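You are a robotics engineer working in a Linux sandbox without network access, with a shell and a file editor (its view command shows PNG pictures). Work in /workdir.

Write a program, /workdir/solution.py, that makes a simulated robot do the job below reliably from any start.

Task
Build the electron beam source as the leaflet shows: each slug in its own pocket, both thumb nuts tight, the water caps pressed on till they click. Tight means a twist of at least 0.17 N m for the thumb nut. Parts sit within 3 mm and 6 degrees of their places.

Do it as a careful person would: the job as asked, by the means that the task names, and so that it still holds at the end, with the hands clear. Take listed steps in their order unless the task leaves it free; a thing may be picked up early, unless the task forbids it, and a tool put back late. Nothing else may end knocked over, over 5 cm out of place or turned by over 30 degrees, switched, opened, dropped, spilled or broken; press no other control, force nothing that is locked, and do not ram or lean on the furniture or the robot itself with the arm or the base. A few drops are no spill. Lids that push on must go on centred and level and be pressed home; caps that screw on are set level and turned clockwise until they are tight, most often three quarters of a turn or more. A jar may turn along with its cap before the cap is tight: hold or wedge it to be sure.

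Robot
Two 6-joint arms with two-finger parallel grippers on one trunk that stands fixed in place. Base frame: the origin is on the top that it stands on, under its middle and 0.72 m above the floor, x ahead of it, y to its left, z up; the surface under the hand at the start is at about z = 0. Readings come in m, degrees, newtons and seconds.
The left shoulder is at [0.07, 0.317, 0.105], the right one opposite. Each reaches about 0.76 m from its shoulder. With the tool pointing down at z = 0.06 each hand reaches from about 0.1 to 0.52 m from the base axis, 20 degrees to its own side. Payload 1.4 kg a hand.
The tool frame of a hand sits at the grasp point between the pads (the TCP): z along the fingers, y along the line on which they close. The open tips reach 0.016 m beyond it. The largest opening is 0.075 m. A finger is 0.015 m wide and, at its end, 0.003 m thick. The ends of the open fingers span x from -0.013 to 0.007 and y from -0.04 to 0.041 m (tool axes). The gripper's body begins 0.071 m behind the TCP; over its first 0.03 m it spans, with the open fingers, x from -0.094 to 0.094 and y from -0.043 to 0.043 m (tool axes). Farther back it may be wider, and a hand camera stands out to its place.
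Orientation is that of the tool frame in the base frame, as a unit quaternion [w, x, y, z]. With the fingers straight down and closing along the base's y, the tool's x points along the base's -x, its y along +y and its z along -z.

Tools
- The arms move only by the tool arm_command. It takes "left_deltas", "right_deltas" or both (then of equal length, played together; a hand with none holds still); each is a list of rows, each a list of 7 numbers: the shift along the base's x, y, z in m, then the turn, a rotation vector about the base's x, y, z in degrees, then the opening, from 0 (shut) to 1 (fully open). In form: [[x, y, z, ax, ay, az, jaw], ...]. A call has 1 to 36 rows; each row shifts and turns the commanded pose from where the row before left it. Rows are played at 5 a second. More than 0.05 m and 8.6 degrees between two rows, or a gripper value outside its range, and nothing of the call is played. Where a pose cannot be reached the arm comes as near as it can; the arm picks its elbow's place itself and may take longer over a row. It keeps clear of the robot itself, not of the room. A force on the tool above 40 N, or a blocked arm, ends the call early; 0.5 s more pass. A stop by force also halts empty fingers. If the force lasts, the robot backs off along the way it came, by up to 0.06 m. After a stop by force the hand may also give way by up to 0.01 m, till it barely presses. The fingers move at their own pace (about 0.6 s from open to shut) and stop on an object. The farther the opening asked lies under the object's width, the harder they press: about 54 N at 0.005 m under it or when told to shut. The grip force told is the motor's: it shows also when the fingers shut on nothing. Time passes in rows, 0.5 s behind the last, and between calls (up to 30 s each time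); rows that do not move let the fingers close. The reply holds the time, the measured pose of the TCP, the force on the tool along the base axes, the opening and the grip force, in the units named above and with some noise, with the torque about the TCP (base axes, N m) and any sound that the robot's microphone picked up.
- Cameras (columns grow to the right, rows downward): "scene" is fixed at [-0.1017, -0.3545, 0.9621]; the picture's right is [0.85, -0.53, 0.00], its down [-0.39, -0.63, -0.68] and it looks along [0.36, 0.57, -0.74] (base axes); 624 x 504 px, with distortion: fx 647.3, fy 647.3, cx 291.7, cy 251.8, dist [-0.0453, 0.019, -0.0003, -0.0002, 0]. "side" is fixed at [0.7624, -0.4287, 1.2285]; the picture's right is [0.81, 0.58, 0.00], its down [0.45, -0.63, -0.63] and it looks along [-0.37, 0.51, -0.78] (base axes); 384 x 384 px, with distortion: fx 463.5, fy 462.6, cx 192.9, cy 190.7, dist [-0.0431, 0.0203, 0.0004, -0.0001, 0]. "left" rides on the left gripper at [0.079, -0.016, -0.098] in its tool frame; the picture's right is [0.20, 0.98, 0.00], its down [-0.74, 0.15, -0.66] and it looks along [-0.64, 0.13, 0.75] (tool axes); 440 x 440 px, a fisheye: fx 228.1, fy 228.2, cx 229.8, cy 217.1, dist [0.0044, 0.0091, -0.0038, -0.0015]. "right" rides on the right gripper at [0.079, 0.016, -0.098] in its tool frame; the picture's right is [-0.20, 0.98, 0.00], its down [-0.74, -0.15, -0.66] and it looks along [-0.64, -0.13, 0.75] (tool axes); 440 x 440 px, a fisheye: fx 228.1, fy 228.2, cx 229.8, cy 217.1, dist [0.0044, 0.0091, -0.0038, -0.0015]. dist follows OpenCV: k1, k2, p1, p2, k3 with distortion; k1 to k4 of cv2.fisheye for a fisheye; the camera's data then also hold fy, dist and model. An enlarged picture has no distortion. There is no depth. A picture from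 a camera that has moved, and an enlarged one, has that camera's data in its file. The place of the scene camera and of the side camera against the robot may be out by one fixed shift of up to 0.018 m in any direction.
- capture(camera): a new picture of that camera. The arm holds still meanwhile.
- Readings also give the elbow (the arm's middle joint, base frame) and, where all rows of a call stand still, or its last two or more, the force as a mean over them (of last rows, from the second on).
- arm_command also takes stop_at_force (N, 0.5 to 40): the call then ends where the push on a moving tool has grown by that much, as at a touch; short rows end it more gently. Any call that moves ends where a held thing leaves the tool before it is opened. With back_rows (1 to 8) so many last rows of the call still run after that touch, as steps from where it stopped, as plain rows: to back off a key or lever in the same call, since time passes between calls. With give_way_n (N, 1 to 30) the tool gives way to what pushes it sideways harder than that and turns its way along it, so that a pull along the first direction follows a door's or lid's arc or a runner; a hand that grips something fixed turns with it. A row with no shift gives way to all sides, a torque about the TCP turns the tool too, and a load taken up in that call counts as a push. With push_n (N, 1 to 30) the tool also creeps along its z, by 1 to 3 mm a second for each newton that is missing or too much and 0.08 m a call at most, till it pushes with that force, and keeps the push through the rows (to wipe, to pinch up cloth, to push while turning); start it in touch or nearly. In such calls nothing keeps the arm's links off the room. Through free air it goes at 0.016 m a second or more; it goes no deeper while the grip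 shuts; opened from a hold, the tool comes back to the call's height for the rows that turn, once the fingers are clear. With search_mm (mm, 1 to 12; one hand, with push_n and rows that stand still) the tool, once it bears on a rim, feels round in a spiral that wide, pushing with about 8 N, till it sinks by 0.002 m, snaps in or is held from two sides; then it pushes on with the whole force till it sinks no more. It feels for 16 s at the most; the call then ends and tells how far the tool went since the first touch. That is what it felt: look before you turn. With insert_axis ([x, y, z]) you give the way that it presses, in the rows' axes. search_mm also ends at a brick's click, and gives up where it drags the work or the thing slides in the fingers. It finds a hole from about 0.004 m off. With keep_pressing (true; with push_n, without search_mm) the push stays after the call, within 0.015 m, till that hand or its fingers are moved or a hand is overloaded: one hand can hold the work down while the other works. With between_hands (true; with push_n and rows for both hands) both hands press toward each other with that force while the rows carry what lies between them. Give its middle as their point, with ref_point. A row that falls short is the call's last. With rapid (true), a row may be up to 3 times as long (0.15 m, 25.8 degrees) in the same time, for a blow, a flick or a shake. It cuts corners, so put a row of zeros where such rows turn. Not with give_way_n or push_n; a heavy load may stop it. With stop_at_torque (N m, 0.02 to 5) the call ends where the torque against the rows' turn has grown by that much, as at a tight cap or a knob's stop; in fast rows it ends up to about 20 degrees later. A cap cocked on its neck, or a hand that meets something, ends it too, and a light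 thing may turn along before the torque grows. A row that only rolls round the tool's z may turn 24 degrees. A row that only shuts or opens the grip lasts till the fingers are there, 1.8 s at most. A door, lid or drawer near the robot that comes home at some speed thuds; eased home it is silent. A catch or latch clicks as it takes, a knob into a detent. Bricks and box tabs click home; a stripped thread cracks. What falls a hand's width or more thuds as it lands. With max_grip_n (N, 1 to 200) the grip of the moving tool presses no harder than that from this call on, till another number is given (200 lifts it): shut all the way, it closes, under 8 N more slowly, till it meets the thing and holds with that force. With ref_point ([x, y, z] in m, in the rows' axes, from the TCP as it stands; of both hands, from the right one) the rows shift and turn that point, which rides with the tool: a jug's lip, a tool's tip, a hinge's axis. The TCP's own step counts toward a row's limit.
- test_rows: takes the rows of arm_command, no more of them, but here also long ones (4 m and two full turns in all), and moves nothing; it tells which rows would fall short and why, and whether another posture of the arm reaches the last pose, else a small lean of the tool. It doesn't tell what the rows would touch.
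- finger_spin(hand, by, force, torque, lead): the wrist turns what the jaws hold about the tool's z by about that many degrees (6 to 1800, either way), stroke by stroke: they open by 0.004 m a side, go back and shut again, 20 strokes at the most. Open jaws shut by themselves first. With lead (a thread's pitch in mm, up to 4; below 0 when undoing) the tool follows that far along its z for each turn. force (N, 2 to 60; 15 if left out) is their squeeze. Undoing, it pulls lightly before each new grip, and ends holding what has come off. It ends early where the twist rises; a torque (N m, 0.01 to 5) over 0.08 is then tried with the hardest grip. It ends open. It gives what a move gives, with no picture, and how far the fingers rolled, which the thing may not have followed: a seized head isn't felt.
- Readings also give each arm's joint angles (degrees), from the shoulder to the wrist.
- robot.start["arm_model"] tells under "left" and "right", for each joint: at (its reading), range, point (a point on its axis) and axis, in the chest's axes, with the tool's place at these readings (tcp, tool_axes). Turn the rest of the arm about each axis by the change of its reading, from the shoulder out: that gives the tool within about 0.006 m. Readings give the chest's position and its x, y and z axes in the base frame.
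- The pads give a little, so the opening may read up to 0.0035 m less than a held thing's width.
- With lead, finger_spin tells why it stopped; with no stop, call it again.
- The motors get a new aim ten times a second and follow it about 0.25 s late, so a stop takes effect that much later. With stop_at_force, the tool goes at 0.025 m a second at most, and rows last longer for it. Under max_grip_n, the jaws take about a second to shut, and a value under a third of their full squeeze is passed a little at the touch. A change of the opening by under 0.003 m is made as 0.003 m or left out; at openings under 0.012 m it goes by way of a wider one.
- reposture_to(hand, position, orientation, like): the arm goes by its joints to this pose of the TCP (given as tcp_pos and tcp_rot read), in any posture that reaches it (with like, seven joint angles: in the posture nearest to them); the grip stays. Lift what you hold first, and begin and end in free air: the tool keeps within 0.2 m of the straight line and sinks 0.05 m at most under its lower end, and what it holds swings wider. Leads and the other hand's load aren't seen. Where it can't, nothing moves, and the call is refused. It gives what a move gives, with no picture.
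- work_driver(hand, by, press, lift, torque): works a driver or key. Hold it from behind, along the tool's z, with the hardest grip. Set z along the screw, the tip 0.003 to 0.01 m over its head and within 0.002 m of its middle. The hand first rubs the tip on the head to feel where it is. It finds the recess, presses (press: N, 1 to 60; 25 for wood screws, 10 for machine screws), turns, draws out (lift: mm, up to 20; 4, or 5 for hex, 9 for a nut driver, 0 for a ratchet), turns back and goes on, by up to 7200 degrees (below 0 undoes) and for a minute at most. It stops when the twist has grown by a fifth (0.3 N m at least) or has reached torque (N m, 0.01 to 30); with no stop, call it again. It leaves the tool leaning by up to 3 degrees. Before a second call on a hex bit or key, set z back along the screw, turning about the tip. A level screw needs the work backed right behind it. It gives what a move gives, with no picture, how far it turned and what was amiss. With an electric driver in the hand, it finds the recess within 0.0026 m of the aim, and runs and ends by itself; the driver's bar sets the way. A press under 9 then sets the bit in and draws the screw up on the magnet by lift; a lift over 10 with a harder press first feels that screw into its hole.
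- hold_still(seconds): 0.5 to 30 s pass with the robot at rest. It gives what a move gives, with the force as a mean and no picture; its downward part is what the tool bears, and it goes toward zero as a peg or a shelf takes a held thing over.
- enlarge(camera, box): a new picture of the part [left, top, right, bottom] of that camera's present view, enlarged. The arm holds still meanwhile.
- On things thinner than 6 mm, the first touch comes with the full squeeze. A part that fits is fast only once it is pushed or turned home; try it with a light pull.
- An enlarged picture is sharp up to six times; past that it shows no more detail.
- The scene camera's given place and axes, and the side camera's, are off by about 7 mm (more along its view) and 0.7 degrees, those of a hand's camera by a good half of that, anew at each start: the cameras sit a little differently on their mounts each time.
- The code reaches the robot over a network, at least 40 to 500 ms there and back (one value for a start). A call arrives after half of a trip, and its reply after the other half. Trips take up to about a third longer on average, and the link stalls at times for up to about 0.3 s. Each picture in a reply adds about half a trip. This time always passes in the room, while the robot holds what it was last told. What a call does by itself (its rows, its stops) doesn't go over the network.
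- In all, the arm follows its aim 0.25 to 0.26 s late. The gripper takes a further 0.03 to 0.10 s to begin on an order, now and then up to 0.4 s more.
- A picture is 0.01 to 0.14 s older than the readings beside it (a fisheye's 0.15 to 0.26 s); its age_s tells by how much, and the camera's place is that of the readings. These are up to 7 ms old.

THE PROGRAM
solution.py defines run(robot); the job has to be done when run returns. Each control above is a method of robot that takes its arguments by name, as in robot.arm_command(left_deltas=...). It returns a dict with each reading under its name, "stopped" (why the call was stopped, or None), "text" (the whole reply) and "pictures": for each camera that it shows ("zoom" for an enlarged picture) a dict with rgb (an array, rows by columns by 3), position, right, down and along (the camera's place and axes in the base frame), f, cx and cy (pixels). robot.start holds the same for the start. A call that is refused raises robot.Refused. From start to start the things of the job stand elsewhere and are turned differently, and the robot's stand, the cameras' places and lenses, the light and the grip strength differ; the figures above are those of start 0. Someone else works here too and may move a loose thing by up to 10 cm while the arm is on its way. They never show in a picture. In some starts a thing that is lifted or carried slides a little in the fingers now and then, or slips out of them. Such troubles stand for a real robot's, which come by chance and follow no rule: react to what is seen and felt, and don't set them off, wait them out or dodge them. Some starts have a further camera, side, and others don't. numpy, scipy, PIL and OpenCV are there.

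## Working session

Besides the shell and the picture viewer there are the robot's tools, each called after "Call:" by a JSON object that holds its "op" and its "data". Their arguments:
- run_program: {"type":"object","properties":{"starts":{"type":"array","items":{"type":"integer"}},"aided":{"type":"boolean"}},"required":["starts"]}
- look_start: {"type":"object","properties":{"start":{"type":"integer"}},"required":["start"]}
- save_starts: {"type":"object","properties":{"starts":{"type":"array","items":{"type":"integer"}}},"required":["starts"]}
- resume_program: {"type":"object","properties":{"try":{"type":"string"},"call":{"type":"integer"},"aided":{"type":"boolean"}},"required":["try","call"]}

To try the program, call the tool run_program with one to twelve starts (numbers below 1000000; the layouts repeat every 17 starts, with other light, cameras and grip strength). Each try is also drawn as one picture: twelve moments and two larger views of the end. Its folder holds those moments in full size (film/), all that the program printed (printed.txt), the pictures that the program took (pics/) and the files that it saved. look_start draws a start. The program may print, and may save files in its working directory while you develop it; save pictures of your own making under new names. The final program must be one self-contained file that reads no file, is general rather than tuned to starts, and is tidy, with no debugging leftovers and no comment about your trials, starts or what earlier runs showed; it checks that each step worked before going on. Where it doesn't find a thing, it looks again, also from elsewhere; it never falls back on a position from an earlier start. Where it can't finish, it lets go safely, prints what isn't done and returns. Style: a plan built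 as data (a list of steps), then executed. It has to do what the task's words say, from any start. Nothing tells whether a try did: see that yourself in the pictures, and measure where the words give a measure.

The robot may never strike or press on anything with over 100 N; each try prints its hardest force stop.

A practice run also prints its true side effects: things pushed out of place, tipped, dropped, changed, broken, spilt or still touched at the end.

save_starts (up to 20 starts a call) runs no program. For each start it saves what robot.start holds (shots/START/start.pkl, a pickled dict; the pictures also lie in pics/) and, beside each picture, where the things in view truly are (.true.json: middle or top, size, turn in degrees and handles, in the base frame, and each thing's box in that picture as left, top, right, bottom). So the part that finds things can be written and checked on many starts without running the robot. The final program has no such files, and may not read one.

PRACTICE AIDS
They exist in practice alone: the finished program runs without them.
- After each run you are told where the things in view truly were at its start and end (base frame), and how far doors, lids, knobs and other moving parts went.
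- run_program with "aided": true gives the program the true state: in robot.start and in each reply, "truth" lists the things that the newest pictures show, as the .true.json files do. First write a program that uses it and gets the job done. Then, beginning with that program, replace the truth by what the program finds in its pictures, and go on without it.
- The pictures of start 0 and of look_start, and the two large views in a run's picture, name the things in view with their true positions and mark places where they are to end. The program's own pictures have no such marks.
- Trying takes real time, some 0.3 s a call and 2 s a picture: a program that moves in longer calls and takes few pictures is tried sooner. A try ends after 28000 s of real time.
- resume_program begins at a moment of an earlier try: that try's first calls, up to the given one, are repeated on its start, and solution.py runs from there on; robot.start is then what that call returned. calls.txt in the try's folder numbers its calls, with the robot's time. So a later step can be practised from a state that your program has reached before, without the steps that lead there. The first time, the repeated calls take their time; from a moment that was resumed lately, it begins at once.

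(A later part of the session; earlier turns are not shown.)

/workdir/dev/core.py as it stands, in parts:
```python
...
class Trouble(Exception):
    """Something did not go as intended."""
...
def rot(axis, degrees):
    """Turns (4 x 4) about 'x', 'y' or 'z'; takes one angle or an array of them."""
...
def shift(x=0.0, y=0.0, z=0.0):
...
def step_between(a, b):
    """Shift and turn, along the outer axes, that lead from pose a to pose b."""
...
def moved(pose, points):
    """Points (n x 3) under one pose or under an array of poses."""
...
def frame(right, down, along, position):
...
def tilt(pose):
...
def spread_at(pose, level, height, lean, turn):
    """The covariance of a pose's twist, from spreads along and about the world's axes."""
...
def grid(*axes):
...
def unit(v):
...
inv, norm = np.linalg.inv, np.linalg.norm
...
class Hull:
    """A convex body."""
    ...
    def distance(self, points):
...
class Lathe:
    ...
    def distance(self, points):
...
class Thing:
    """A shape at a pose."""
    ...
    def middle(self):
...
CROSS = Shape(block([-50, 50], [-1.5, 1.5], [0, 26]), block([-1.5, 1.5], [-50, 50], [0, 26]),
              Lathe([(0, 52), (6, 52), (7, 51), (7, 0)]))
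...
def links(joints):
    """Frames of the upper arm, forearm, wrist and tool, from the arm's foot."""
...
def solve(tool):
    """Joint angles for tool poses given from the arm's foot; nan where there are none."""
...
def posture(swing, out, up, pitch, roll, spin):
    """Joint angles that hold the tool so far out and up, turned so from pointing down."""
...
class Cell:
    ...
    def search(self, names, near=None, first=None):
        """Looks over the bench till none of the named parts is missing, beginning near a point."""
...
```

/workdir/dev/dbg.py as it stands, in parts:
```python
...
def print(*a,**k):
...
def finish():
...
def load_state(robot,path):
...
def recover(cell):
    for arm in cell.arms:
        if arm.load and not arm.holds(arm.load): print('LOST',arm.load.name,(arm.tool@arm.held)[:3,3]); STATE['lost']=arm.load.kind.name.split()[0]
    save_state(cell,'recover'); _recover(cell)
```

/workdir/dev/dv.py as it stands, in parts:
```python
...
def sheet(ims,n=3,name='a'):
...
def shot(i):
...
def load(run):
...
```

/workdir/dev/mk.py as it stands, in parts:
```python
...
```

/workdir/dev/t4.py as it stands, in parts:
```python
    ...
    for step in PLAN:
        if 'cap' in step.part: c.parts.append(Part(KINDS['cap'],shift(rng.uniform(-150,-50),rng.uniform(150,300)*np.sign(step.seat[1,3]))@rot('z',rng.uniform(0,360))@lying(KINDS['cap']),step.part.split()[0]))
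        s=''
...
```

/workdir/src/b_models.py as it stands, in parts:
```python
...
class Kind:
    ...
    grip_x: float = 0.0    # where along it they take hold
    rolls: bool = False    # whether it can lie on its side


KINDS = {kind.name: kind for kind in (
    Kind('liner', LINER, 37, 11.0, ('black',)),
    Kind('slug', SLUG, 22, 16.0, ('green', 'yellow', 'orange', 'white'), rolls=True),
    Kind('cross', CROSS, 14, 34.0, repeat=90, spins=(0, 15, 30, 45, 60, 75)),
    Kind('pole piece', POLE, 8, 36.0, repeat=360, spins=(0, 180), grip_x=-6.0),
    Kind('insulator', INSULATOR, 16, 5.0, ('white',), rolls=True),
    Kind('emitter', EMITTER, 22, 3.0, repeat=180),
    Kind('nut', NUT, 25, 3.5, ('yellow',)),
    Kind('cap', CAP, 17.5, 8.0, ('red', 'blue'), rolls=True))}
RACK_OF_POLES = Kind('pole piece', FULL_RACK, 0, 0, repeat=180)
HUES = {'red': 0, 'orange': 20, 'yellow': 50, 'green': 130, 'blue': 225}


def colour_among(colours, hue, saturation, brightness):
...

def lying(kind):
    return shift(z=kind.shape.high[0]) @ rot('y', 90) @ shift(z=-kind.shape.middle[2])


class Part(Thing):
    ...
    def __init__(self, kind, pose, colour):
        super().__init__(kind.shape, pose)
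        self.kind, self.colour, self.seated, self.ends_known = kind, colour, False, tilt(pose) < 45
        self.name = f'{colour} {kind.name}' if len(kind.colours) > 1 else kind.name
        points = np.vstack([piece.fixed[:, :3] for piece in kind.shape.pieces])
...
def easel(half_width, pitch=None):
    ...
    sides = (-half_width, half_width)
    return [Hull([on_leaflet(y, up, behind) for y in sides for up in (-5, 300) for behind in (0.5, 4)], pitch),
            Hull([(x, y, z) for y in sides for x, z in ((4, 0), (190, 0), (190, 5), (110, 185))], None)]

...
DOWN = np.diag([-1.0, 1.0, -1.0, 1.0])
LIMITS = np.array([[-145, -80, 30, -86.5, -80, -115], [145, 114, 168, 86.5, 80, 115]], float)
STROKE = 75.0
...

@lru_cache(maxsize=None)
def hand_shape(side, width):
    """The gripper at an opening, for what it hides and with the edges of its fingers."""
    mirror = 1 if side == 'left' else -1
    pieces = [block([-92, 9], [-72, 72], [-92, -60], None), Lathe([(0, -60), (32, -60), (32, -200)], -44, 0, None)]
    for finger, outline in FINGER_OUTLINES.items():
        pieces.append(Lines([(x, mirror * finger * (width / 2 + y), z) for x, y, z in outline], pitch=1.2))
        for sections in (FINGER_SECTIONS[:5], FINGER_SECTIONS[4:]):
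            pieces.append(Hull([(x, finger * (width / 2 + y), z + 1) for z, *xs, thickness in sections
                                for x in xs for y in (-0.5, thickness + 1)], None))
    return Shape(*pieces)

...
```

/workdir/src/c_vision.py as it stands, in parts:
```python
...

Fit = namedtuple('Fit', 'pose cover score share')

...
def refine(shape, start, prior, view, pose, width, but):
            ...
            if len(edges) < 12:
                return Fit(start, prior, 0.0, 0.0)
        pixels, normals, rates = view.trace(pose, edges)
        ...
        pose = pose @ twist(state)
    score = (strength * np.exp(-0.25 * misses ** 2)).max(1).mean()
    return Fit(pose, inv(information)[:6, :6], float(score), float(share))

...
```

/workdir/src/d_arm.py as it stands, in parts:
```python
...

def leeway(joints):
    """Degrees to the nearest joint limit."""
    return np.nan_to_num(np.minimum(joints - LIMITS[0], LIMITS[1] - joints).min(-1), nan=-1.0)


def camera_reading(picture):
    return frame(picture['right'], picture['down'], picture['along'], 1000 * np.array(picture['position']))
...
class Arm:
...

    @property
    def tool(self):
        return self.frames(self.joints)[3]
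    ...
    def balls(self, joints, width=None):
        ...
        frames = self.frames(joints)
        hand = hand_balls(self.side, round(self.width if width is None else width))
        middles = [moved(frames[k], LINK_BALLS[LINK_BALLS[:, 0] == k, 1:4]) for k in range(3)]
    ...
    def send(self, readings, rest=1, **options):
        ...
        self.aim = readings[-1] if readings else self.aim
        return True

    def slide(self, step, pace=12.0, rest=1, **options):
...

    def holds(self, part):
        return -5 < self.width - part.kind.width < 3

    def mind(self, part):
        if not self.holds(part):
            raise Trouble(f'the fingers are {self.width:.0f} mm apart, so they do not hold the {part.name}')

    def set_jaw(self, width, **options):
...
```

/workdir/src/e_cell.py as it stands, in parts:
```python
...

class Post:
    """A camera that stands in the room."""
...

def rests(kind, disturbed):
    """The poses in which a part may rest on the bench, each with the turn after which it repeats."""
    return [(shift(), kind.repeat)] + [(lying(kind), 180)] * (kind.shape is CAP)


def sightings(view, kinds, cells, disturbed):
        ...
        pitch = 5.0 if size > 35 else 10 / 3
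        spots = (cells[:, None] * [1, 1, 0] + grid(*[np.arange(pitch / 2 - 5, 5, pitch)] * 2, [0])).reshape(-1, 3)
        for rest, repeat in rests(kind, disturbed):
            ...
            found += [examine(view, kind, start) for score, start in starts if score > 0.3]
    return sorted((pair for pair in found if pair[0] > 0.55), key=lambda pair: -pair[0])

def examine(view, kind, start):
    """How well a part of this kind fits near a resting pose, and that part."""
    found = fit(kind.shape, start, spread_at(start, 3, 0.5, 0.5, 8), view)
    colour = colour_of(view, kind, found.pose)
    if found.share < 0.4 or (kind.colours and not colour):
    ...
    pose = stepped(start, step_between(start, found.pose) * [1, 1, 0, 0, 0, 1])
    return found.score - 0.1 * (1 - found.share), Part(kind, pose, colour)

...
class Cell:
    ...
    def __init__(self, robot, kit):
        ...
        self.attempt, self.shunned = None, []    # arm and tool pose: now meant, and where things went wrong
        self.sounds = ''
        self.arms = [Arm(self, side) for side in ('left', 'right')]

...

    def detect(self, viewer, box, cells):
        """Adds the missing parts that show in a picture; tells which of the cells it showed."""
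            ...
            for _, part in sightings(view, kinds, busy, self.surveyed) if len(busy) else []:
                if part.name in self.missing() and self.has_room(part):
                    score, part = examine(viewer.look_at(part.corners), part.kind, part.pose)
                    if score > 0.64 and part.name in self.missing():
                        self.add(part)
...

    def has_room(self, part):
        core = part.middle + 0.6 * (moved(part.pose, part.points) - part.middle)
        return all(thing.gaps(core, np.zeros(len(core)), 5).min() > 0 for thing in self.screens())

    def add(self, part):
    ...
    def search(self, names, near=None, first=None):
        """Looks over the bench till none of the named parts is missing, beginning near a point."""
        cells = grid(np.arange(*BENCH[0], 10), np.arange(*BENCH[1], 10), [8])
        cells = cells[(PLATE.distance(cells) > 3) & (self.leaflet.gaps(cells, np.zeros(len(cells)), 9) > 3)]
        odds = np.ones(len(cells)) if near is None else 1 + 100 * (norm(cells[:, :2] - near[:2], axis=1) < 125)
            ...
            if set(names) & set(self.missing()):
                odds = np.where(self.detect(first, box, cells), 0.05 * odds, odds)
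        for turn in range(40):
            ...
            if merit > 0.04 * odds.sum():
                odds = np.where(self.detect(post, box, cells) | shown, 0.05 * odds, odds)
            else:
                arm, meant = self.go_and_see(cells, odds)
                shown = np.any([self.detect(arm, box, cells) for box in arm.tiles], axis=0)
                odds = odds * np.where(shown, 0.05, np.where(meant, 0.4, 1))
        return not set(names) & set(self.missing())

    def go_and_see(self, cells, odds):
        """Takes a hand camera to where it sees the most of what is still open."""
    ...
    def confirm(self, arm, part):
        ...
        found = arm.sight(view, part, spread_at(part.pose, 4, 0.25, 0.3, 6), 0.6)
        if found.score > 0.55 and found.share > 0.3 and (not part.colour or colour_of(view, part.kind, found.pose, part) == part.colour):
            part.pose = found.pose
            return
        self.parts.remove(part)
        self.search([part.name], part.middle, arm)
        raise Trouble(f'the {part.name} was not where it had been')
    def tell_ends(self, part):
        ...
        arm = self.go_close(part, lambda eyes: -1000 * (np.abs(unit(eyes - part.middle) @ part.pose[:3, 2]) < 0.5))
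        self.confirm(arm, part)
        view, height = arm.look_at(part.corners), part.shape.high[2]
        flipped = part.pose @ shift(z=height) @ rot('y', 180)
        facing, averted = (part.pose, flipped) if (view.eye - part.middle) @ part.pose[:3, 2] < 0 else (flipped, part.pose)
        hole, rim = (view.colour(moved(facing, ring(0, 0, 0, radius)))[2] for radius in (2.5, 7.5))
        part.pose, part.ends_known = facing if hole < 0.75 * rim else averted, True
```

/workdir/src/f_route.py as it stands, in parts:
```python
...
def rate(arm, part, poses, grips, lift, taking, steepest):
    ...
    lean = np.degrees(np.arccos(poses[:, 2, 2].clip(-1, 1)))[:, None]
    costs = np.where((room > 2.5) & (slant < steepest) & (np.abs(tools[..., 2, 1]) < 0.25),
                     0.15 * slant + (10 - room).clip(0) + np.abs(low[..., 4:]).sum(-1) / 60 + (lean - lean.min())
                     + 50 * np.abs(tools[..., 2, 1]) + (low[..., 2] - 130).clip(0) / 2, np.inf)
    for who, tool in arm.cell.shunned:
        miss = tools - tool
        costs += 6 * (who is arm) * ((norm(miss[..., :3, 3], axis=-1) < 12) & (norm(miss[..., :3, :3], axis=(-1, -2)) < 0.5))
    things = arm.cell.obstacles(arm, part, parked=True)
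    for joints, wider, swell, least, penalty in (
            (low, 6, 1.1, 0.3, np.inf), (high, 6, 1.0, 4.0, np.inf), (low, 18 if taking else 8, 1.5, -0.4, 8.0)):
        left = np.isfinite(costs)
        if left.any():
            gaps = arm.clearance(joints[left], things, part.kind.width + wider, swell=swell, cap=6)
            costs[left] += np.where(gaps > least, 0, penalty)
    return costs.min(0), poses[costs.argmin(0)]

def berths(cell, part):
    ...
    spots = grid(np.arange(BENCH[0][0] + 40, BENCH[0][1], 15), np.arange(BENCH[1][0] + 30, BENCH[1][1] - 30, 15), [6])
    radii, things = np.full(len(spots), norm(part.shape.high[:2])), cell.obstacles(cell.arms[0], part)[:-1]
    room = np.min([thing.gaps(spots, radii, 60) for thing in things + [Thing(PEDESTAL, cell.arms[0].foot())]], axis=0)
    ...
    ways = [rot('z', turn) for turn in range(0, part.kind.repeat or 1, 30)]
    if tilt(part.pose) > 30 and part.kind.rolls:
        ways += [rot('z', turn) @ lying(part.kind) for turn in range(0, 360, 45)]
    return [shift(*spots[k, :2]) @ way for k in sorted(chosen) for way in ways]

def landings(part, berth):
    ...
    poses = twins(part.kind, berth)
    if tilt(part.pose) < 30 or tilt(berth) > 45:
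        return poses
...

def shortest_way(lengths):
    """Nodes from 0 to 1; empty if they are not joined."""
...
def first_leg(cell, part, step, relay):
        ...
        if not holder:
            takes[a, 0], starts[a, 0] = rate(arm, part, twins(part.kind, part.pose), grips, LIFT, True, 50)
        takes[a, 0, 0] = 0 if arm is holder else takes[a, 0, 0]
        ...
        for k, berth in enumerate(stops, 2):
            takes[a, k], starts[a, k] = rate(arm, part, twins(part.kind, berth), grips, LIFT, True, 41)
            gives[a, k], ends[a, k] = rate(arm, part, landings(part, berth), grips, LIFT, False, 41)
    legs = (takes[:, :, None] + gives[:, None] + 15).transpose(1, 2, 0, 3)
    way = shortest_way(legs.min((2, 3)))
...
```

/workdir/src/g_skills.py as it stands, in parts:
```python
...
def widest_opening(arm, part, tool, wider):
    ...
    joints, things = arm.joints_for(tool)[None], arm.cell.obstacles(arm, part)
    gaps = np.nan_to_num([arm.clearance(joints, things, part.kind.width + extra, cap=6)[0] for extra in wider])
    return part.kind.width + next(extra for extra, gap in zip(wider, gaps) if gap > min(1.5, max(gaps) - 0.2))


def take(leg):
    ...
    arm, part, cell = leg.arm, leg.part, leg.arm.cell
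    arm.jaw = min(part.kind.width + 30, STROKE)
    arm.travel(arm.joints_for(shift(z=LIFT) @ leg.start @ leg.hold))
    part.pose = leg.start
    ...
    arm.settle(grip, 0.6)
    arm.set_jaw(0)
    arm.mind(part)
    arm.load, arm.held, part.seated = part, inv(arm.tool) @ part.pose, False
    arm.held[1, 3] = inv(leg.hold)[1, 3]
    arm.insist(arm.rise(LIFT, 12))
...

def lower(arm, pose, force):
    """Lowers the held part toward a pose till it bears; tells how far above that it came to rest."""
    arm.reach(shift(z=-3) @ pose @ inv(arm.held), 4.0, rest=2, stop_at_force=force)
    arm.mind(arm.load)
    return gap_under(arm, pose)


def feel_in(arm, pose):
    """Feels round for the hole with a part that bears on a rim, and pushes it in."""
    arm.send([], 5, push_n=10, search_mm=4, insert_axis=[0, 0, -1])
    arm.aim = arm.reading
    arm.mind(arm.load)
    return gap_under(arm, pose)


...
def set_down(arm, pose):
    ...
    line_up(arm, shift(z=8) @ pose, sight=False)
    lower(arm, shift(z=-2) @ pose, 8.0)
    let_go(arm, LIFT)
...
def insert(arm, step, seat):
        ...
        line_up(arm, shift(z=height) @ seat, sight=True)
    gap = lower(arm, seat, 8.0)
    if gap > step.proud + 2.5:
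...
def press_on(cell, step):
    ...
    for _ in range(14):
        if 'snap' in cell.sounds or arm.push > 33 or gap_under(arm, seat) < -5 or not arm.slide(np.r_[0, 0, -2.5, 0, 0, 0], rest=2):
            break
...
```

```bash
cd /workdir/dev; python - <<'E'
p='../src/c_vision.py'; s=open(p).read()
s=s.replace("Fit = namedtuple('Fit', 'pose cover score share')","""# score: how well the edges match; weakest: the same for those of the direction that matches worst;
# share: how many of them are in sight; swell: how much larger than its shape the thing looks.
Fit = namedtuple('Fit', 'pose cover score weakest share swell', defaults=[0.0] * 4)""")
s=s.replace("return Fit(start, prior, 0.0, 0.0)","return Fit(start, prior)")
s=s.replace("""    score = (strength * np.exp(-0.25 * misses ** 2)).max(1).mean()
    return Fit(pose, inv(information)[:6, :6], float(score), float(share))""","""    matches = (strength * np.exp(-0.25 * misses ** 2)).max(1)
    by_direction = np.linalg.eigvals(np.linalg.solve(normals.T @ normals + 1e-3 * np.eye(2), normals.T * matches @ normals))
    return Fit(pose, inv(information)[:6, :6], matches.mean(), by_direction.real.min(), share, state[6])""")
open(p,'w').write(s)
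E
python mk.py; cat > t18.py <<'E'
from off import *
import collections,glob,re
R=collections.defaultdict(list)
for i in range(1,13):
    run=f'022_start{i}'; L=loadfits(run); n=min(int(re.search(r'state_(\d+)',f)[1]) for f in glob.glob(f'/workdir/runs/{run}/state_*'))
    st,T,O=shot(i); TP=np.array([np.array(t['centre'])*1000-O for t in T])
    for d in L:
        if d['who'] in('detect','confirm') and d['score']>.5:
            v=d['get'](); sh=getattr(core,d['shape']); f=fit(sh,d['pose'],spread_at(d['pose'],2,.5,.5,4),v)
            R[d['shape'],d['who']].append((f.score,f.weakest,100*f.swell,i,d['n'],*Thing(sh,f.pose).middle[:2]))
    del L
pickle.dump(dict(R),open('t18.pkl','wb'))
for k,v in sorted(R.items()):
    v=np.array(v); print(k,len(v),'score',np.percentile(v[:,0],[0,10,50]),'weak',np.percentile(v[:,1],[0,10,50]),'swell',np.percentile(v[:,2],[0,10,50,90,100]).round(1))
    for r in v[(v[:,1]<.58)|(np.abs(v[:,2])>7)][:9]: print('     ',r[:3],r[3:].round().astype(int))
E
python t18.py
```

```text
('CAP', 'confirm') 70 score [0.57 0.67 0.91] weak [0.52 0.58 0.89] swell [-2.  -0.9 -0.1  0.7  1.7]
      [0.66 0.57 0.27] [   5 1231  -98  336]
      [0.64 0.56 1.12] [   5 1277 -156   -5]
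      [ 0.6   0.52 -0.08] [  6 736  70 365]
      [ 0.6   0.52 -0.  ] [  6 736  71 365]
      [ 0.62  0.57 -0.37] [   6  820  -58 -433]
      [ 0.57  0.53 -1.3 ] [  9 754 160  38]
      [ 0.57  0.54 -1.21] [  9 754 160  38]
('CAP', 'detect') 37 score [0.44 0.57 0.84] weak [0.05 0.11 0.81] swell [-3.8 -1.5 -0.2  6.3 17.2]
      [0.44 0.25 5.88] [  3  38 -15 334]
      [0.63 0.57 0.44] [  5  55 -95 333]
      [0.61 0.05 0.53] [  5 146  83 243]
      [0.57 0.07 5.93] [   5  865 -127   -4]
      [0.61 0.56 0.62] [  5 915 -95 333]
      [0.62 0.57 0.52] [  5 960 -95 333]
      [0.62 0.1  6.85] [   5  982 -125  -94]
      [0.58 0.11 5.69] [   5  983 -127   -4]
      [0.62 0.54 0.64] [   5 1078  -95  333]
('CROSS', 'confirm') 20 score [0.6  0.6  0.76] weak [0.56 0.57 0.72] swell [-0.1 -0.1 -0.   0.   0.1]
      [0.6  0.58 0.02] [  9 289  41 155]
      [0.6  0.58 0.01] [  9 289  41 155]
      [ 0.6   0.56 -0.03] [  9 291  41 154]
      [ 0.6   0.57 -0.02] [  9 291  41 154]
('CROSS', 'detect') 12 score [0.75 0.76 0.77] weak [0.71 0.73 0.75] swell [-0.2 -0.1  0.1  0.1  0.2]
('EMITTER', 'confirm') 16 score [0.77 0.8  0.85] weak [0.75 0.77 0.83] swell [-0.3 -0.1  0.   0.1  0.3]
('EMITTER', 'detect') 12 score [0.8  0.83 0.86] weak [0.79 0.79 0.84] swell [-0.5 -0.4 -0.1  0.1  0.6]
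('FULL_RACK', 'detect') 12 score [0.85 0.85 0.88] weak [0.78 0.82 0.85] swell [-0.1 -0.1 -0.   0.1  0.1]
('INSULATOR', 'confirm') 32 score [0.81 0.87 0.93] weak [0.77 0.82 0.9 ] swell [-1.4 -0.7 -0.   0.3  1.1]
('INSULATOR', 'detect') 24 score [0.79 0.8  0.86] weak [0.7  0.73 0.83] swell [-1.  -0.9 -0.5 -0.1  0.1]
('LINER', 'confirm') 100 score [0.77 0.85 0.92] weak [0.72 0.83 0.9 ] swell [-0.6 -0.2  0.1  0.5  0.7]
('LINER', 'detect') 50 score [0.88 0.92 0.94] weak [0.84 0.89 0.92] swell [-1.5 -0.8 -0.5 -0.2 -0.1]
('NUT', 'confirm') 32 score [0.82 0.84 0.9 ] weak [0.79 0.82 0.87] swell [-1.  -0.4 -0.1  0.2  0.8]
('NUT', 'detect') 25 score [0.79 0.86 0.93] weak [0.75 0.84 0.89] swell [-1.2 -0.8 -0.6 -0.2  1. ]
('POLE', 'confirm') 67 score [0.52 0.75 0.84] weak [0.24 0.66 0.73] swell [-0.3 -0.2 -0.   0.1  0.5]
      [0.71 0.51 0.02] [   1  385 -221 -117]
      [ 0.8   0.57 -0.  ] [   1  387 -217 -117]
      [0.52 0.25 0.33] [   1  527   88 -264]
      [0.6  0.3  0.11] [   1  527   85 -264]
      [0.54 0.24 0.17] [   1  672   89 -263]
      [0.54 0.24 0.11] [   1  672   90 -264]
('POLE', 'detect') 30 score [0.53 0.54 0.64] weak [0.   0.02 0.25] swell [-0.3 -0.2  0.   0.5  0.8]
      [0.68 0.25 0.38] [   1  408 -408 -218]
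      [0.57 0.   0.02] [  1 420  60 -98]
      [0.68 0.31 0.63] [   1  426 -408  153]
      [0.57 0.11 0.03] [   1  437 -406  191]
      [0.67 0.36 0.48] [   1  456 -408  152]
      [ 0.56  0.03 -0.12] [   1  482 -407  358]
      [ 0.7   0.4  -0.12] [  1 514 132 -74]
      [ 0.54  0.2  -0.28] [  1 515 125  75]
      [0.67 0.58 0.04] [   1  523   96 -269]
('SLUG', 'confirm') 98 score [0.73 0.8  0.9 ] weak [0.71 0.78 0.87] swell [-1.1 -0.5  0.   0.5  1. ]
('SLUG', 'detect') 47 score [0.75 0.79 0.86] weak [0.68 0.76 0.83] swell [-2.4 -1.4 -0.6  0.   0.2]
```

```bash
cd /workdir/dev; python - <<'E'
from off import *
ds=[d for d in loadfits('022_start9') if d['shape']=='CROSS' and d['who']=='confirm'][::2]+[d for d in loadfits('022_start2') if d['shape']=='CROSS' and d['who']=='confirm'][:1]
ims=[]
for d in ds:
    v=d['get'](); ims+= [draw(v,None,None,1.1)]
for d in ds:
    v=d['get'](); ims+= [draw(v,CROSS,d['pose'],1.1)]
sheet(ims,len(ds))
E
```

```text
(no output)
```

View /workdir/pics/a.png

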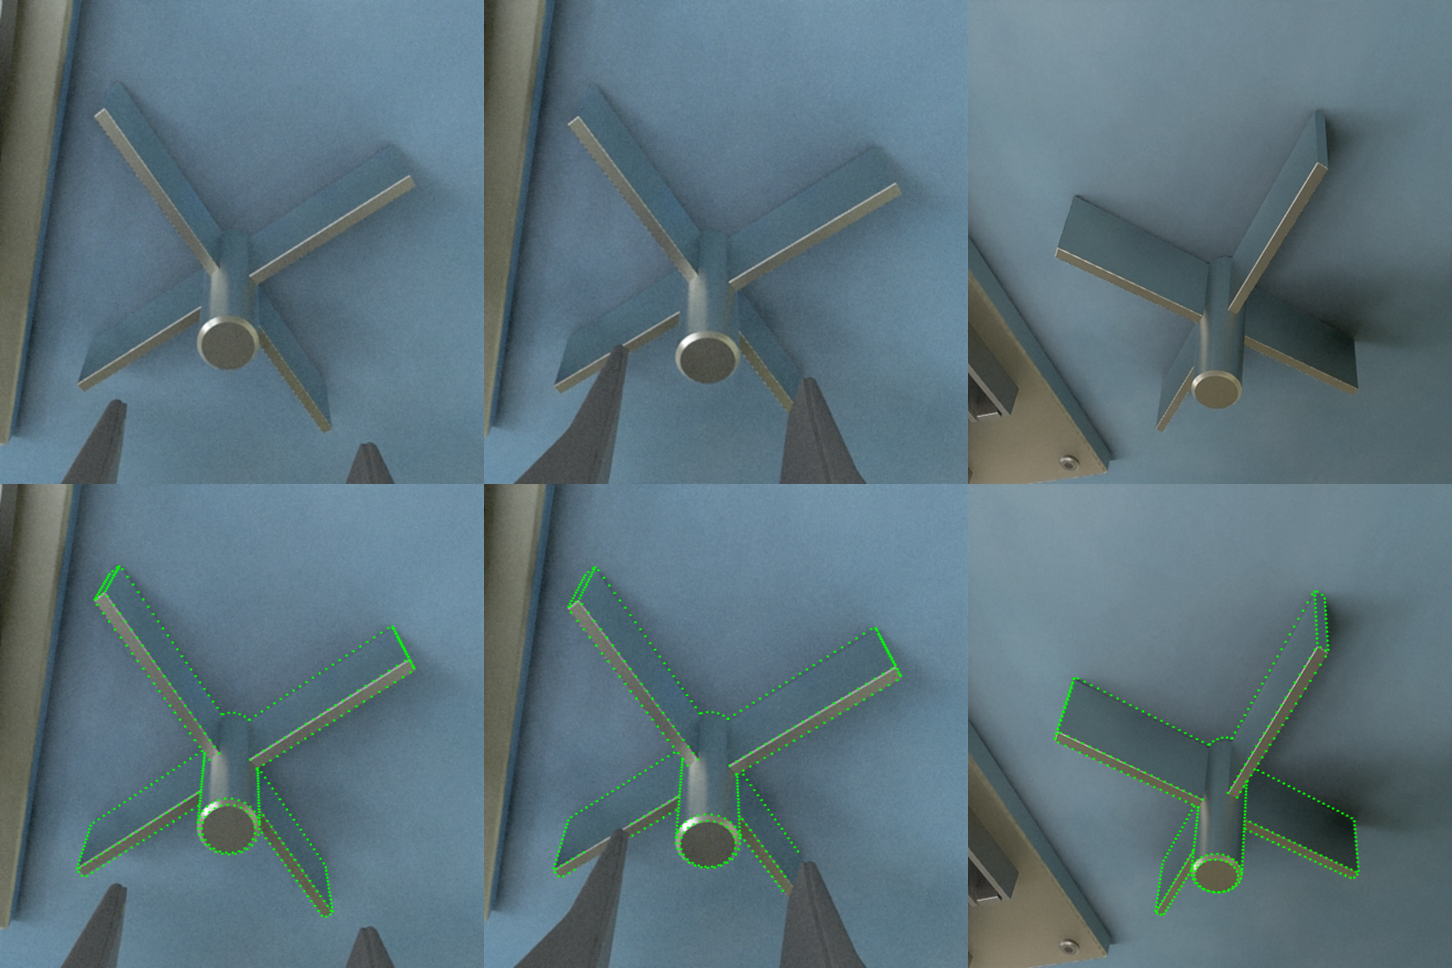

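```bash
cd /workdir; cp -r src src_bak1; cd dev; python - <<'E'
import re
def edit(p,*pairs):
    p='../src/'+p; s=open(p).read()
    for a,b in pairs:
        assert a in s,(p,a[:60]); s=s.replace(a,b)
    open(p,'w').write(s)

edit('b_models.py',
("    rolls: bool = False    # whether it can lie on its side\n","""    rolls: bool = False    # whether it can lie on its side

    def span(self, hold):
        \"\"\"Its width between the fingers, for a pose of the tool in its frame.\"\"\"
        return self.shape.high[2] if abs(hold[2, 1]) > 0.7 else self.width

    def resting(self, turn):
        \"\"\"Its pose on the bench when it has been turned over like that.\"\"\"
        pose = turn @ shift(*-self.shape.middle)
        return shift(z=-moved(pose, self.shape.corners)[:, 2].min()) @ pose

    def falls(self):
        \"\"\"The poses in which it may rest on the bench if it is not upright.\"\"\"
        turns = [rot('y', 90)] * self.rolls + [rot('y', 90), rot('x', 90), rot('x', -90)] * (self.shape is POLE)
        return [self.resting(turn) for turn in turns]
"""),
("""def lying(kind):
    return shift(z=kind.shape.high[0]) @ rot('y', 90) @ shift(z=-kind.shape.middle[2])
""","""def cap_ends(pose, eye):
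    \"\"\"The two poses of a cap that fill the same room: mouth toward the eye, and away from it.\"\"\"
    poses = [pose, pose @ shift(z=CAP.high[2]) @ rot('y', 180)]
    return sorted(poses, key=lambda pose: (eye - pose[:3, 3]) @ pose[:3, 2])
"""),
("        self.kind, self.colour, self.seated, self.ends_known = kind, colour, False, tilt(pose) < 45\n",
 "        self.kind, self.colour, self.seated = kind, colour, False\n        self.ends_known = kind.shape is not CAP or tilt(pose) < 45\n"),
("LIMITS = np.array([[-145, -80, 30, -86.5, -80, -115], [145, 114, 168, 86.5, 80, 115]], float)",
 "LIMITS = {'left': np.array([[-168, -80, 30, -86.5, -80, -115], [145, 114, 168, 86.5, 80, 115]]),\n          'right': np.array([[-145, -80, 30, -86.5, -80, -115], [168, 114, 168, 86.5, 80, 115]])}"),
("""    return [Hull([on_leaflet(y, up, behind) for y in sides for up in (-5, 300) for behind in (0.5, 4)], pitch),
            Hull([(x, y, z) for y in sides for x, z in""","""    return [Hull([on_leaflet(y, up, behind) for y in sides for up in (-5, 300) for behind in (0.5, 4)], pitch),
            Hull([(x, y - 50 * np.sign(y), z) for y in sides for x, z in"""))

p='../src/d_arm.py'; s=open(p).read()
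s=s.replace('''def leeway(joints):
    """Degrees to the nearest joint limit."""
    return np.nan_to_num(np.minimum(joints - LIMITS[0], LIMITS[1] - joints).min(-1), nan=-1.0)


''','')
s=s.replace('leeway(','self.leeway(')
s=s.replace('''    @property
    def tool(self):''','''    def leeway(self, joints):
        """Degrees to the nearest joint limit."""
        low, high = LIMITS[self.side]
        return np.nan_to_num(np.minimum(joints - low, high - joints).min(-1), nan=-2.0)

    @property
    def tool(self):''')
open(p,'w').write(s)
for f in ('f_route.py','g_skills.py'):
    p='../src/'+f; s=open(p).read(); open(p,'w').write(s.replace('leeway(','arm.leeway('))

edit('d_arm.py',
("""    def holds(self, part):
        return -5 < self.width - part.kind.width < 3

    def mind(self, part):
        if not self.holds(part):
            raise Trouble(f'the fingers are {self.width:.0f} mm apart, so they do not hold the {part.name}')
""","""    def spans(self, width):
        return -5 < self.width - width < 3

    def holds_load(self):
        return self.spans(self.load.kind.span(inv(self.held)))

    def mind_load(self):
        if not self.holds_load():
            raise Trouble(f'the {self.load.name} has left the fingers')
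"""),
("        hand = hand_balls(self.side, round(self.width if width is None else width))","        hand = hand_balls(self.side, round(min(self.width if width is None else width, STROKE)))"))

edit('e_cell.py',
('''def rests(kind, disturbed):
    """The poses in which a part may rest on the bench, each with the turn after which it repeats."""
    return [(shift(), kind.repeat)] + [(lying(kind), 180)] * (kind.shape is CAP)
''','''def rests(kind, disturbed):
    """The poses in which a part may be found, each with the turn after which it looks the same."""
    falls = kind.falls() if disturbed or kind.shape is CAP else []
    return [(shift(), kind.repeat)] + [(pose, 180 if kind.rolls else 360) for pose in falls]
'''),
("spots = (cells[:, None] * [1, 1, 0] + grid(*[np.arange(pitch / 2 - 5, 5, pitch)] * 2, [0])).reshape(-1, 3)",
 "spots = (cells[:, None] + grid(*[np.arange(pitch / 2 - 5, 5, pitch)] * 2, [-CELL_HEIGHT])).reshape(-1, 3)"),
("if pair[0] > 0.55), key","if pair[0] > 0.5), key"),
('''    found = fit(kind.shape, start, spread_at(start, 3, 0.5, 0.5, 8), view)
''','''    if kind.shape is CAP and tilt(start) > 45:
        start = cap_ends(start, view.eye)[1]
    found = fit(kind.shape, start, spread_at(start, 3, 0.5, 0.5, 8), view)
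'''),
("    return found.score - 0.1 * (1 - found.share), Part(kind, pose, colour)",
 "    doubts = 0.1 * (1 - found.share) + 5 * max(abs(found.swell) - 0.03, 0)\n    return (found.score + found.weakest) / 2 - doubts, Part(kind, pose, colour)"),
("class Post:","CELL_HEIGHT = 8.0    # the bench is searched in cells, each a point this high over it\n\n\nclass Post:"),
("        self.sounds = ''\n","        self.refuted, self.sounds = [], ''       # parts that were not there on a closer look; what was heard\n"),
("    def detect(self, viewer, box, cells):","    def detect(self, viewer, box, cells, least):"),
("                if part.name in self.missing() and self.has_room(part):","                if part.name in self.missing() and self.may_be(part):"),
("if score > 0.64 and part.name","if score > least and part.name"),
('''    def has_room(self, part):
        core = part.middle + 0.6 * (moved(part.pose, part.points) - part.middle)
        return all(thing.gaps(core, np.zeros(len(core)), 5).min() > 0 for thing in self.screens())
''','''    def may_be(self, part):
        """Whether there is room for a part where it seems to be, and it was not looked for there in vain."""
        core = part.middle + 0.6 * (moved(part.pose, part.points) - part.middle)
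        return (all(thing.gaps(core, np.zeros(len(core)), 5).min() > 0 for thing in self.screens())
                and all(other.name != part.name or norm(other.middle - part.middle) > 6 for other in self.refuted))
'''),
("""        cells = grid(np.arange(*BENCH[0], 10), np.arange(*BENCH[1], 10), [8])
""","""        cells = grid(np.arange(*BENCH[0], 10), np.arange(*BENCH[1], 10), [CELL_HEIGHT])
        cells[PLATE.distance(cells) < 0, 2] += 12 * self.surveyed
"""),
("self.detect(first, box, cells)","self.detect(first, box, cells, 0.68)"),
("""                return True
            options =""","""                return
            least = 0.67 - 0.003 * turn
            options ="""),
("self.detect(post, box, cells) |","self.detect(post, box, cells, least) |"),
("self.detect(arm, box, cells) for","self.detect(arm, box, cells, least) for"),
("""        return not set(names) & set(self.missing())

    def go_and_see""","""        self.refuted = []

    def go_and_see"""),
("""        if found.score > 0.55 and found.share > 0.3 and (not part.colour or colour_of(view, part.kind, found.pose, part) == part.colour):
            part.pose = found.pose
            return
        self.parts.remove(part)
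""","""        if found.weakest > 0.45 and found.share > 0.3 and colour_of(view, part.kind, found.pose, part) == part.colour:
            part.pose = found.pose
            return
        self.parts.remove(part)
        self.refuted.append(part)
"""),
("""        self.confirm(arm, part)
        view, height = arm.look_at(part.corners), part.shape.high[2]
        flipped = part.pose @ shift(z=height) @ rot('y', 180)
        facing, averted = (part.pose, flipped) if (view.eye - part.middle) @ part.pose[:3, 2] < 0 else (flipped, part.pose)
""","""        part.pose = cap_ends(part.pose, arm.lens[:3, 3])[1]
        self.confirm(arm, part)
        view = arm.look_at(part.corners)
        facing, averted = cap_ends(part.pose, view.eye)
"""))

edit('f_route.py',
('''@lru_cache(maxsize=None)
def holds(kind):
    """Poses of the tool in the frame of a part that it holds."""
    poses = []
    for spin, pitch in grid(kind.spins, [0, 10, -10, 20, -20, 30, -30]):
        height = kind.tips + 5 * np.cos(np.radians(pitch)) + 6 * abs(np.sin(np.radians(pitch)))
        poses.append(shift(kind.grip_x, 0, height) @ rot('z', spin) @ rot('y', pitch) @ DOWN @ shift(z=-11))
    for pitch in np.outer([1, -1], [52, 58, 68, 79, 90, 102, 115]).ravel() if kind.rolls else ():
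        poses.append(shift(z=kind.shape.middle[2] + 1) @ rot('y', pitch) @ DOWN @ shift(z=-12.8))
    return np.array(poses)
''','''def from_above(place, tips, spins, pitches):
    """Poses of the tool over a place, pitched either way, with the fingertips so high."""
    spins, pitches = grid(spins, np.unique(np.outer([1, -1], pitches))).T
    heights = tips + 5 * np.cos(np.radians(pitches)) + 6 * np.abs(np.sin(np.radians(pitches)))
    return shift(*place[:2], heights) @ rot('z', spins) @ rot('y', pitches) @ DOWN @ shift(z=-11)


@lru_cache(maxsize=None)
def holds(kind):
    """Poses of the tool in the frame of a part that it holds."""
    poses = [from_above([kind.grip_x, 0], kind.tips, kind.spins, [0, 10, 20, 30, 38, 45])]
    if kind.rolls:
        pitches = np.outer([1, -1], [52, 58, 68, 79, 90, 102, 115]).ravel()
        poses.append(shift(z=kind.shape.middle[2] + 1) @ rot('y', pitches) @ DOWN @ shift(z=-12.8))
    if kind.shape is POLE:    # lying flat, it is taken by its edges where these are parallel
        for flat in kind.falls()[1:]:
            poses.append(inv(flat) @ from_above(moved(flat, [(-33, 0, 33)])[0], 1.2, (0, 180), [0, 15, 30, 35, 40]))
    return np.vstack(poses)
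'''),
("""    costs = np.where((room > 2.5) & (slant < steepest) & (np.abs(tools[..., 2, 1]) < 0.25),
                     0.15 * slant + (10 - room).clip(0) + np.abs(low[..., 4:]).sum(-1) / 60 + (lean - lean.min())
                     + 50 * np.abs(tools[..., 2, 1]) + (low[..., 2] - 130).clip(0) / 2, np.inf)
""","""    costs = np.where((room > 1.5) & (slant < steepest) & (np.abs(tools[..., 2, 1]) < 0.25),
                     0.15 * slant + (slant - 39).clip(0) * (tools[..., 2, 3] < 35) + 50 * np.abs(tools[..., 2, 1])
                     + (10 - room).clip(0) + 20 * (room < 2.5) + np.abs(low[..., 4:]).sum(-1) / 60
                     + (low[..., 2] - 130).clip(0) / 2 + lean - lean.min(), np.inf)
"""),
("""    things = arm.cell.obstacles(arm, part, parked=True)
    for joints, wider, swell, least, penalty in (
            (low, 6, 1.1, 0.3, np.inf), (high, 6, 1.0, 4.0, np.inf), (low, 18 if taking else 8, 1.5, -0.4, 8.0)):
        left = np.isfinite(costs)
        if left.any():
            gaps = arm.clearance(joints[left], things, part.kind.width + wider, swell=swell, cap=6)
            costs[left] += np.where(gaps > least, 0, penalty)
""","""    things, spans = arm.cell.obstacles(arm, part, parked=True), np.array([part.kind.span(grip) for grip in grips])
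    for joints, wider, swell, least, penalty in (
            (low, 6, 1.1, 0.3, np.inf), (high, 6, 1.0, 4.0, np.inf), (low, 18 if taking else 8, 1.5, -0.4, 8.0)):
        for span in set(spans):
            left = np.isfinite(costs) & (spans == span)
            if left.any():
                gaps = arm.clearance(joints[left], things, span + wider, swell=swell, cap=6)
                costs[left] += np.where(gaps > least, 0, penalty)
"""),
("np.full(len(spots), norm(part.shape.high[:2]))","np.full(len(spots), norm(part.shape.high - part.shape.middle))"),
("""    if tilt(part.pose) > 30 and part.kind.rolls:
        ways += [rot('z', turn) @ lying(part.kind) for turn in range(0, 360, 45)]
""","""    for rest in part.kind.falls() if tilt(part.pose) > 30 else []:
        if rest[2, :3] @ part.pose[2, :3] > -0.5 or part.kind.rolls:
            ways += [rot('z', turn) @ rest for turn in range(0, 360, 45 if part.kind.rolls else 30)]
"""),
("    if tilt(part.pose) < 30 or tilt(berth) > 45:","    if tilt(part.pose) < 30 or tilt(berth) > 45 or not part.kind.rolls:"),
("def shortest_way(lengths):",'''def steepest_at(part, pose, low):
    """How far the hand may lean: low degrees near the bench, more at a tall part."""
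    return 61 if Thing(part.shape, pose).middle[2] > 30 else low


def shortest_way(lengths):'''),
("            takes[a, 0], starts[a, 0] = rate(arm, part, twins(part.kind, part.pose), grips, LIFT, True, 50)",
 "            steepest = steepest_at(part, part.pose, 50)\n            takes[a, 0], starts[a, 0] = rate(arm, part, twins(part.kind, part.pose), grips, LIFT, True, steepest)"),
("""            takes[a, k], starts[a, k] = rate(arm, part, twins(part.kind, berth), grips, LIFT, True, 41)
            gives[a, k], ends[a, k] = rate(arm, part, landings(part, berth), grips, LIFT, False, 41)
""","""            steepest = steepest_at(part, berth, 41)
            takes[a, k], starts[a, k] = rate(arm, part, twins(part.kind, berth), grips, LIFT, True, steepest)
            gives[a, k], ends[a, k] = rate(arm, part, landings(part, berth), grips, LIFT, False, steepest)
"""))

edit('g_skills.py',
("""    gaps = np.nan_to_num([arm.clearance(joints, things, part.kind.width + extra, cap=6)[0] for extra in wider])
    return part.kind.width + next(extra for extra, gap in zip(wider, gaps) if gap > min(1.5, max(gaps) - 0.2))
""","""    widths = part.kind.span(inv(part.pose) @ tool) + np.array(wider)
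    gaps = np.nan_to_num([arm.clearance(joints, things, width, cap=6)[0] for width in widths])
    return next(width for width, gap in zip(widths, gaps) if gap > min(1.5, max(gaps) - 0.2))
"""),
("""    arm.jaw = min(part.kind.width + 30, STROKE)
""","""    arm.jaw = part.kind.span(leg.hold) + 30
"""),
("""    arm.set_jaw(0)
    arm.mind(part)
    arm.load, arm.held""","""    arm.set_jaw(0)
    if not arm.spans(part.kind.span(leg.hold)):
        raise Trouble(f'the fingers close to {arm.width:.0f} mm, so they do not have the {part.name}')
    arm.load, arm.held"""),
('''    """Lowers the held part toward a pose till it bears; tells how far above that it came to rest."""
    arm.reach(shift(z=-3) @ pose @ inv(arm.held), 4.0, rest=2, stop_at_force=force)
    arm.mind(arm.load)
    return gap_under(arm, pose)
''','''    """Lowers the held part toward a pose till it bears; tells how far above that it came to rest.

    The joints' friction can pass for a touch, so it goes on for as long as the part gets lower.
    """
    gaps = [np.inf]
    while len(gaps) < 6:
        arrived = arm.reach(shift(z=-3) @ pose @ inv(arm.held), 4.0, rest=2, stop_at_force=8)
        arm.mind_load()
        gaps.append(gap_under(arm, pose))
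        if arrived or gaps[-1] < 1.5 or gaps[-1] > gaps[-2] - 1:
            break
    return gaps[-1]
'''),
("def lower(arm, pose, force):","def lower(arm, pose):"),
("lower(arm, shift(z=-2) @ pose, 8.0)","lower(arm, shift(z=-1) @ pose)"),
("lower(arm, seat, 8.0)","lower(arm, seat)"),
("    arm.mind(arm.load)\n","    arm.mind_load()\n"),
("gap_under(arm, seat) < -5 or","gap_under(arm, seat) < -7.5 or"),
("""        arm.mind(part)
        if height""","""        if not arm.spans(part.kind.width):
            raise Trouble(f'the fingers close to {arm.width:.0f} mm, so they do not have the nut')
        if height"""))
edit('i_run.py',("not arm.holds(arm.load)","not arm.holds_load()"))
E
sed -i 's/not arm.holds(arm.load)/not arm.holds_load()/' dbg.py; sed -i 's/leeway(/arm.leeway(/g' t12.py; sed -i "s/lying(KINDS\['cap'\])/KINDS['cap'].falls()[0]/" t4.py; python mk.py; python t12.py
```

```text
022_start3 253 [269. 266.   0.] [0. 0. 1.] leaflet [193.   7.   0.   0.   0.  -2.] stand [-348.   89.]
left foot-rel [ 552. -110.   13.] low 76 high 63 slant 16 minslant 29.999999999999993
   low best gap 16.1 slant 45.0 [ -3.  51.  57.  44. -39. -53.] vs 0
   high best gap 20.0 slant 45.0 [ -3.  52.  44.  56. -39. -53.] vs 0
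right foot-rel [546. 489.  16.] low 21 high 19 slant 0 minslant 68.0
022_start4 236 [167. 402.   0.] [0. 0. 1.] leaflet [221. -27.   0.   0.   0.  -4.] stand [-344. -260.]
left foot-rel [453. 327.  16.] low 79 high 68 slant 19 minslant 29.999999999999993
   low best gap 16.1 slant 45.0 [29. 43. 74. 28. 31. 39.] vs 0
   high best gap 20.0 slant 45.0 [27. 52. 44. 59. 39. 56.] vs 0
right foot-rel [437. 926.  18.] low 0 high 0 slant 0 minslant None
022_start6 830 [ -48. -434.    9.] [-1.    0.1  -0.01] leaflet [230.  -0.   0.   0.   0.  -0.] stand [-301.   29.]
left foot-rel [ 179. -755.   12.] low 8 high 8 slant 0 minslant 74.99912622643168
right foot-rel [ 173. -156.   11.] low 111 high 91 slant 9 minslant 0.7670027333368519
   low best gap 3.6 slant 12.0 [-42.  -5. 132.  42.   6.  33.] vs 7
   high best gap 20.0 slant 46.0 [-64. -31. 145.  37.  37.  46.] vs 0
022_start11 354 [-270.  339.    0.] [0.   0.01 1.  ] leaflet [216.  27.   0.   0.   0.   4.] stand [-252.   75.]
left foot-rel [-73. -34.  14.] low 219 high 100 slant 36 minslant 0.6291662771872092
   low best gap 13.8 slant 19.0 [-122.  -14.  145.   69.   -7.   30.] vs 0
   high best gap 15.9 slant 19.0 [-130.  -16.  134.   84.   -5.   24.] vs 0
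right foot-rel [-71. 559.  15.] low 76 high 66 slant 20 minslant 29.40767970670336
   low best gap -5.8 slant 44.0 [102.  40.  79.  23. -20. -27.] vs 3
   high best gap -5.0 slant 44.0 [102.  38.  70.  34. -20. -27.] vs 26
```

```bash
cd /workdir/dev; cat > x9.py <<'E'
import re
def run(robot):
    try:
        cell=load_state(robot,'/workdir/runs/022_start11/state_295.pkl'); arm=cell.arms[0]; out=[]; rng=np.random.default_rng(0)
        while len(out)<260:
            sw=rng.choice([0,-45,-90,-120,-140,-160,60,120]); j=posture(sw,rng.uniform(50,100),rng.uniform(20,100),rng.uniform(10,45),rng.uniform(-20,20),rng.uniform(-90,90))
            if not arm.leeway(j)>0: continue
            a=posture(-20,150,180,-25,0,0); b=a.copy(); b[0]=j[0]
            c=solve(shift(z=60)@shift(*35*unit(links(j)[3][:3,3]*[1,1,0]))@links(j)[3])
            if not arm.leeway(c)>0: c=j+[0,0,-22,8,0,0]
            if not arm.leeway(c)>0: continue
            js=np.vstack([np.linspace(arm.joints,a,4)[1:],np.linspace(a,b,7)[1:],np.linspace(b,c,6)[1:],np.linspace(c,j,23)[1:]]); rd=[arm.reading]+list(arm.root@links(js)[3])
            rows=[[*map(float,s[:3]/1000),*map(float,s[3:]),0.4] for s in (step_between(a,b) for a,b in zip(rd,rd[1:]))]
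            try: t=robot.test_rows(left_deltas=rows)['text']
            except robot.Refused as e: continue
            out.append((js,[int(v) for v in re.findall(r'\d+',t.split('(')[0])],t))
        pickle.dump(out,open('guard.pkl','wb'))
    finally: finish()
E
python mk.py dbg.py x9.py
```

```text
(no output)
```

Call:
{"op": "resume_program", "data": {"try": "022_start11", "call": 295}}

```text
start 11: the program ran to its end; ended at 682 s after 260 calls; force stops 0; side effects: none; picture: runs/025_start11/film.png
truly, at the start (base frame, m): crucible liner middle [0.284, 0.281, 0.009], turned -154.0 degrees; copper slug middle [0.382, 0.052, 0.012], turned -124.0 degrees; crucible liner middle [0.268, 0.207, 0.009], turned -80.0 degrees; alumina slug middle [0.087, -0.053, 0.012], turned 33.0 degrees; crucible liner middle [0.259, 0.061, 0.009], turned 66.0 degrees; nitride slug middle [-0.025, 0.266, 0.012], turned -168.0 degrees; crucible liner middle [0.105, 0.009, 0.009], turned -178.0 degrees; chromia slug middle [0.389, 0.282, 0.012], turned -170.0 degrees; divider cross middle [0.368, 0.162, 0.026], turned 101.0 degrees; pole piece middle [0.355, -0.255, 0.038], turned -90.0 degrees; pole piece middle [0.355, -0.325, 0.038], turned 90.0 degrees; ceramic insulator middle [0.118, -0.4, 0.009], turned -134.0 degrees; ceramic insulator middle [0.411, -0.097, 0.009], turned 85.0 degrees; emitter block middle [0.053, -0.15, 0.007], turned -104.0 degrees; thumb nut middle [0.312, -0.392, 0.007], turned 47.0 degrees; thumb nut middle [0.182, -0.192, 0.007], turned -174.0 degrees
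truly, at the end (base frame, m): crucible liner middle [0.235, -0.049, 0.052], turned 57.0 degrees; copper slug middle [0.382, 0.052, 0.012], turned -124.0 degrees; crucible liner middle [0.235, -0.099, 0.052], turned -127.0 degrees; alumina slug middle [0.087, -0.053, 0.012], turned 33.0 degrees; crucible liner middle [0.284, -0.05, 0.052], turned 159.0 degrees; nitride slug middle [-0.025, 0.266, 0.012], turned -168.0 degrees; crucible liner middle [0.285, -0.1, 0.052], turned 142.0 degrees; chromia slug middle [0.285, -0.05, 0.059], turned 135.0 degrees; divider cross middle [0.368, 0.162, 0.026], turned 101.0 degrees; pole piece middle [0.355, -0.255, 0.038], turned -90.0 degrees; pole piece middle [0.355, -0.325, 0.038], turned 90.0 degrees; ceramic insulator middle [0.118, -0.4, 0.009], turned -134.0 degrees; ceramic insulator middle [0.411, -0.097, 0.009], turned 85.0 degrees; emitter block middle [0.053, -0.15, 0.007], turned -104.0 degrees; thumb nut middle [0.312, -0.392, 0.007], turned 47.0 degrees; thumb nut middle [0.182, -0.192, 0.007], turned -174.0 degrees
cpu 1 calls 295
```

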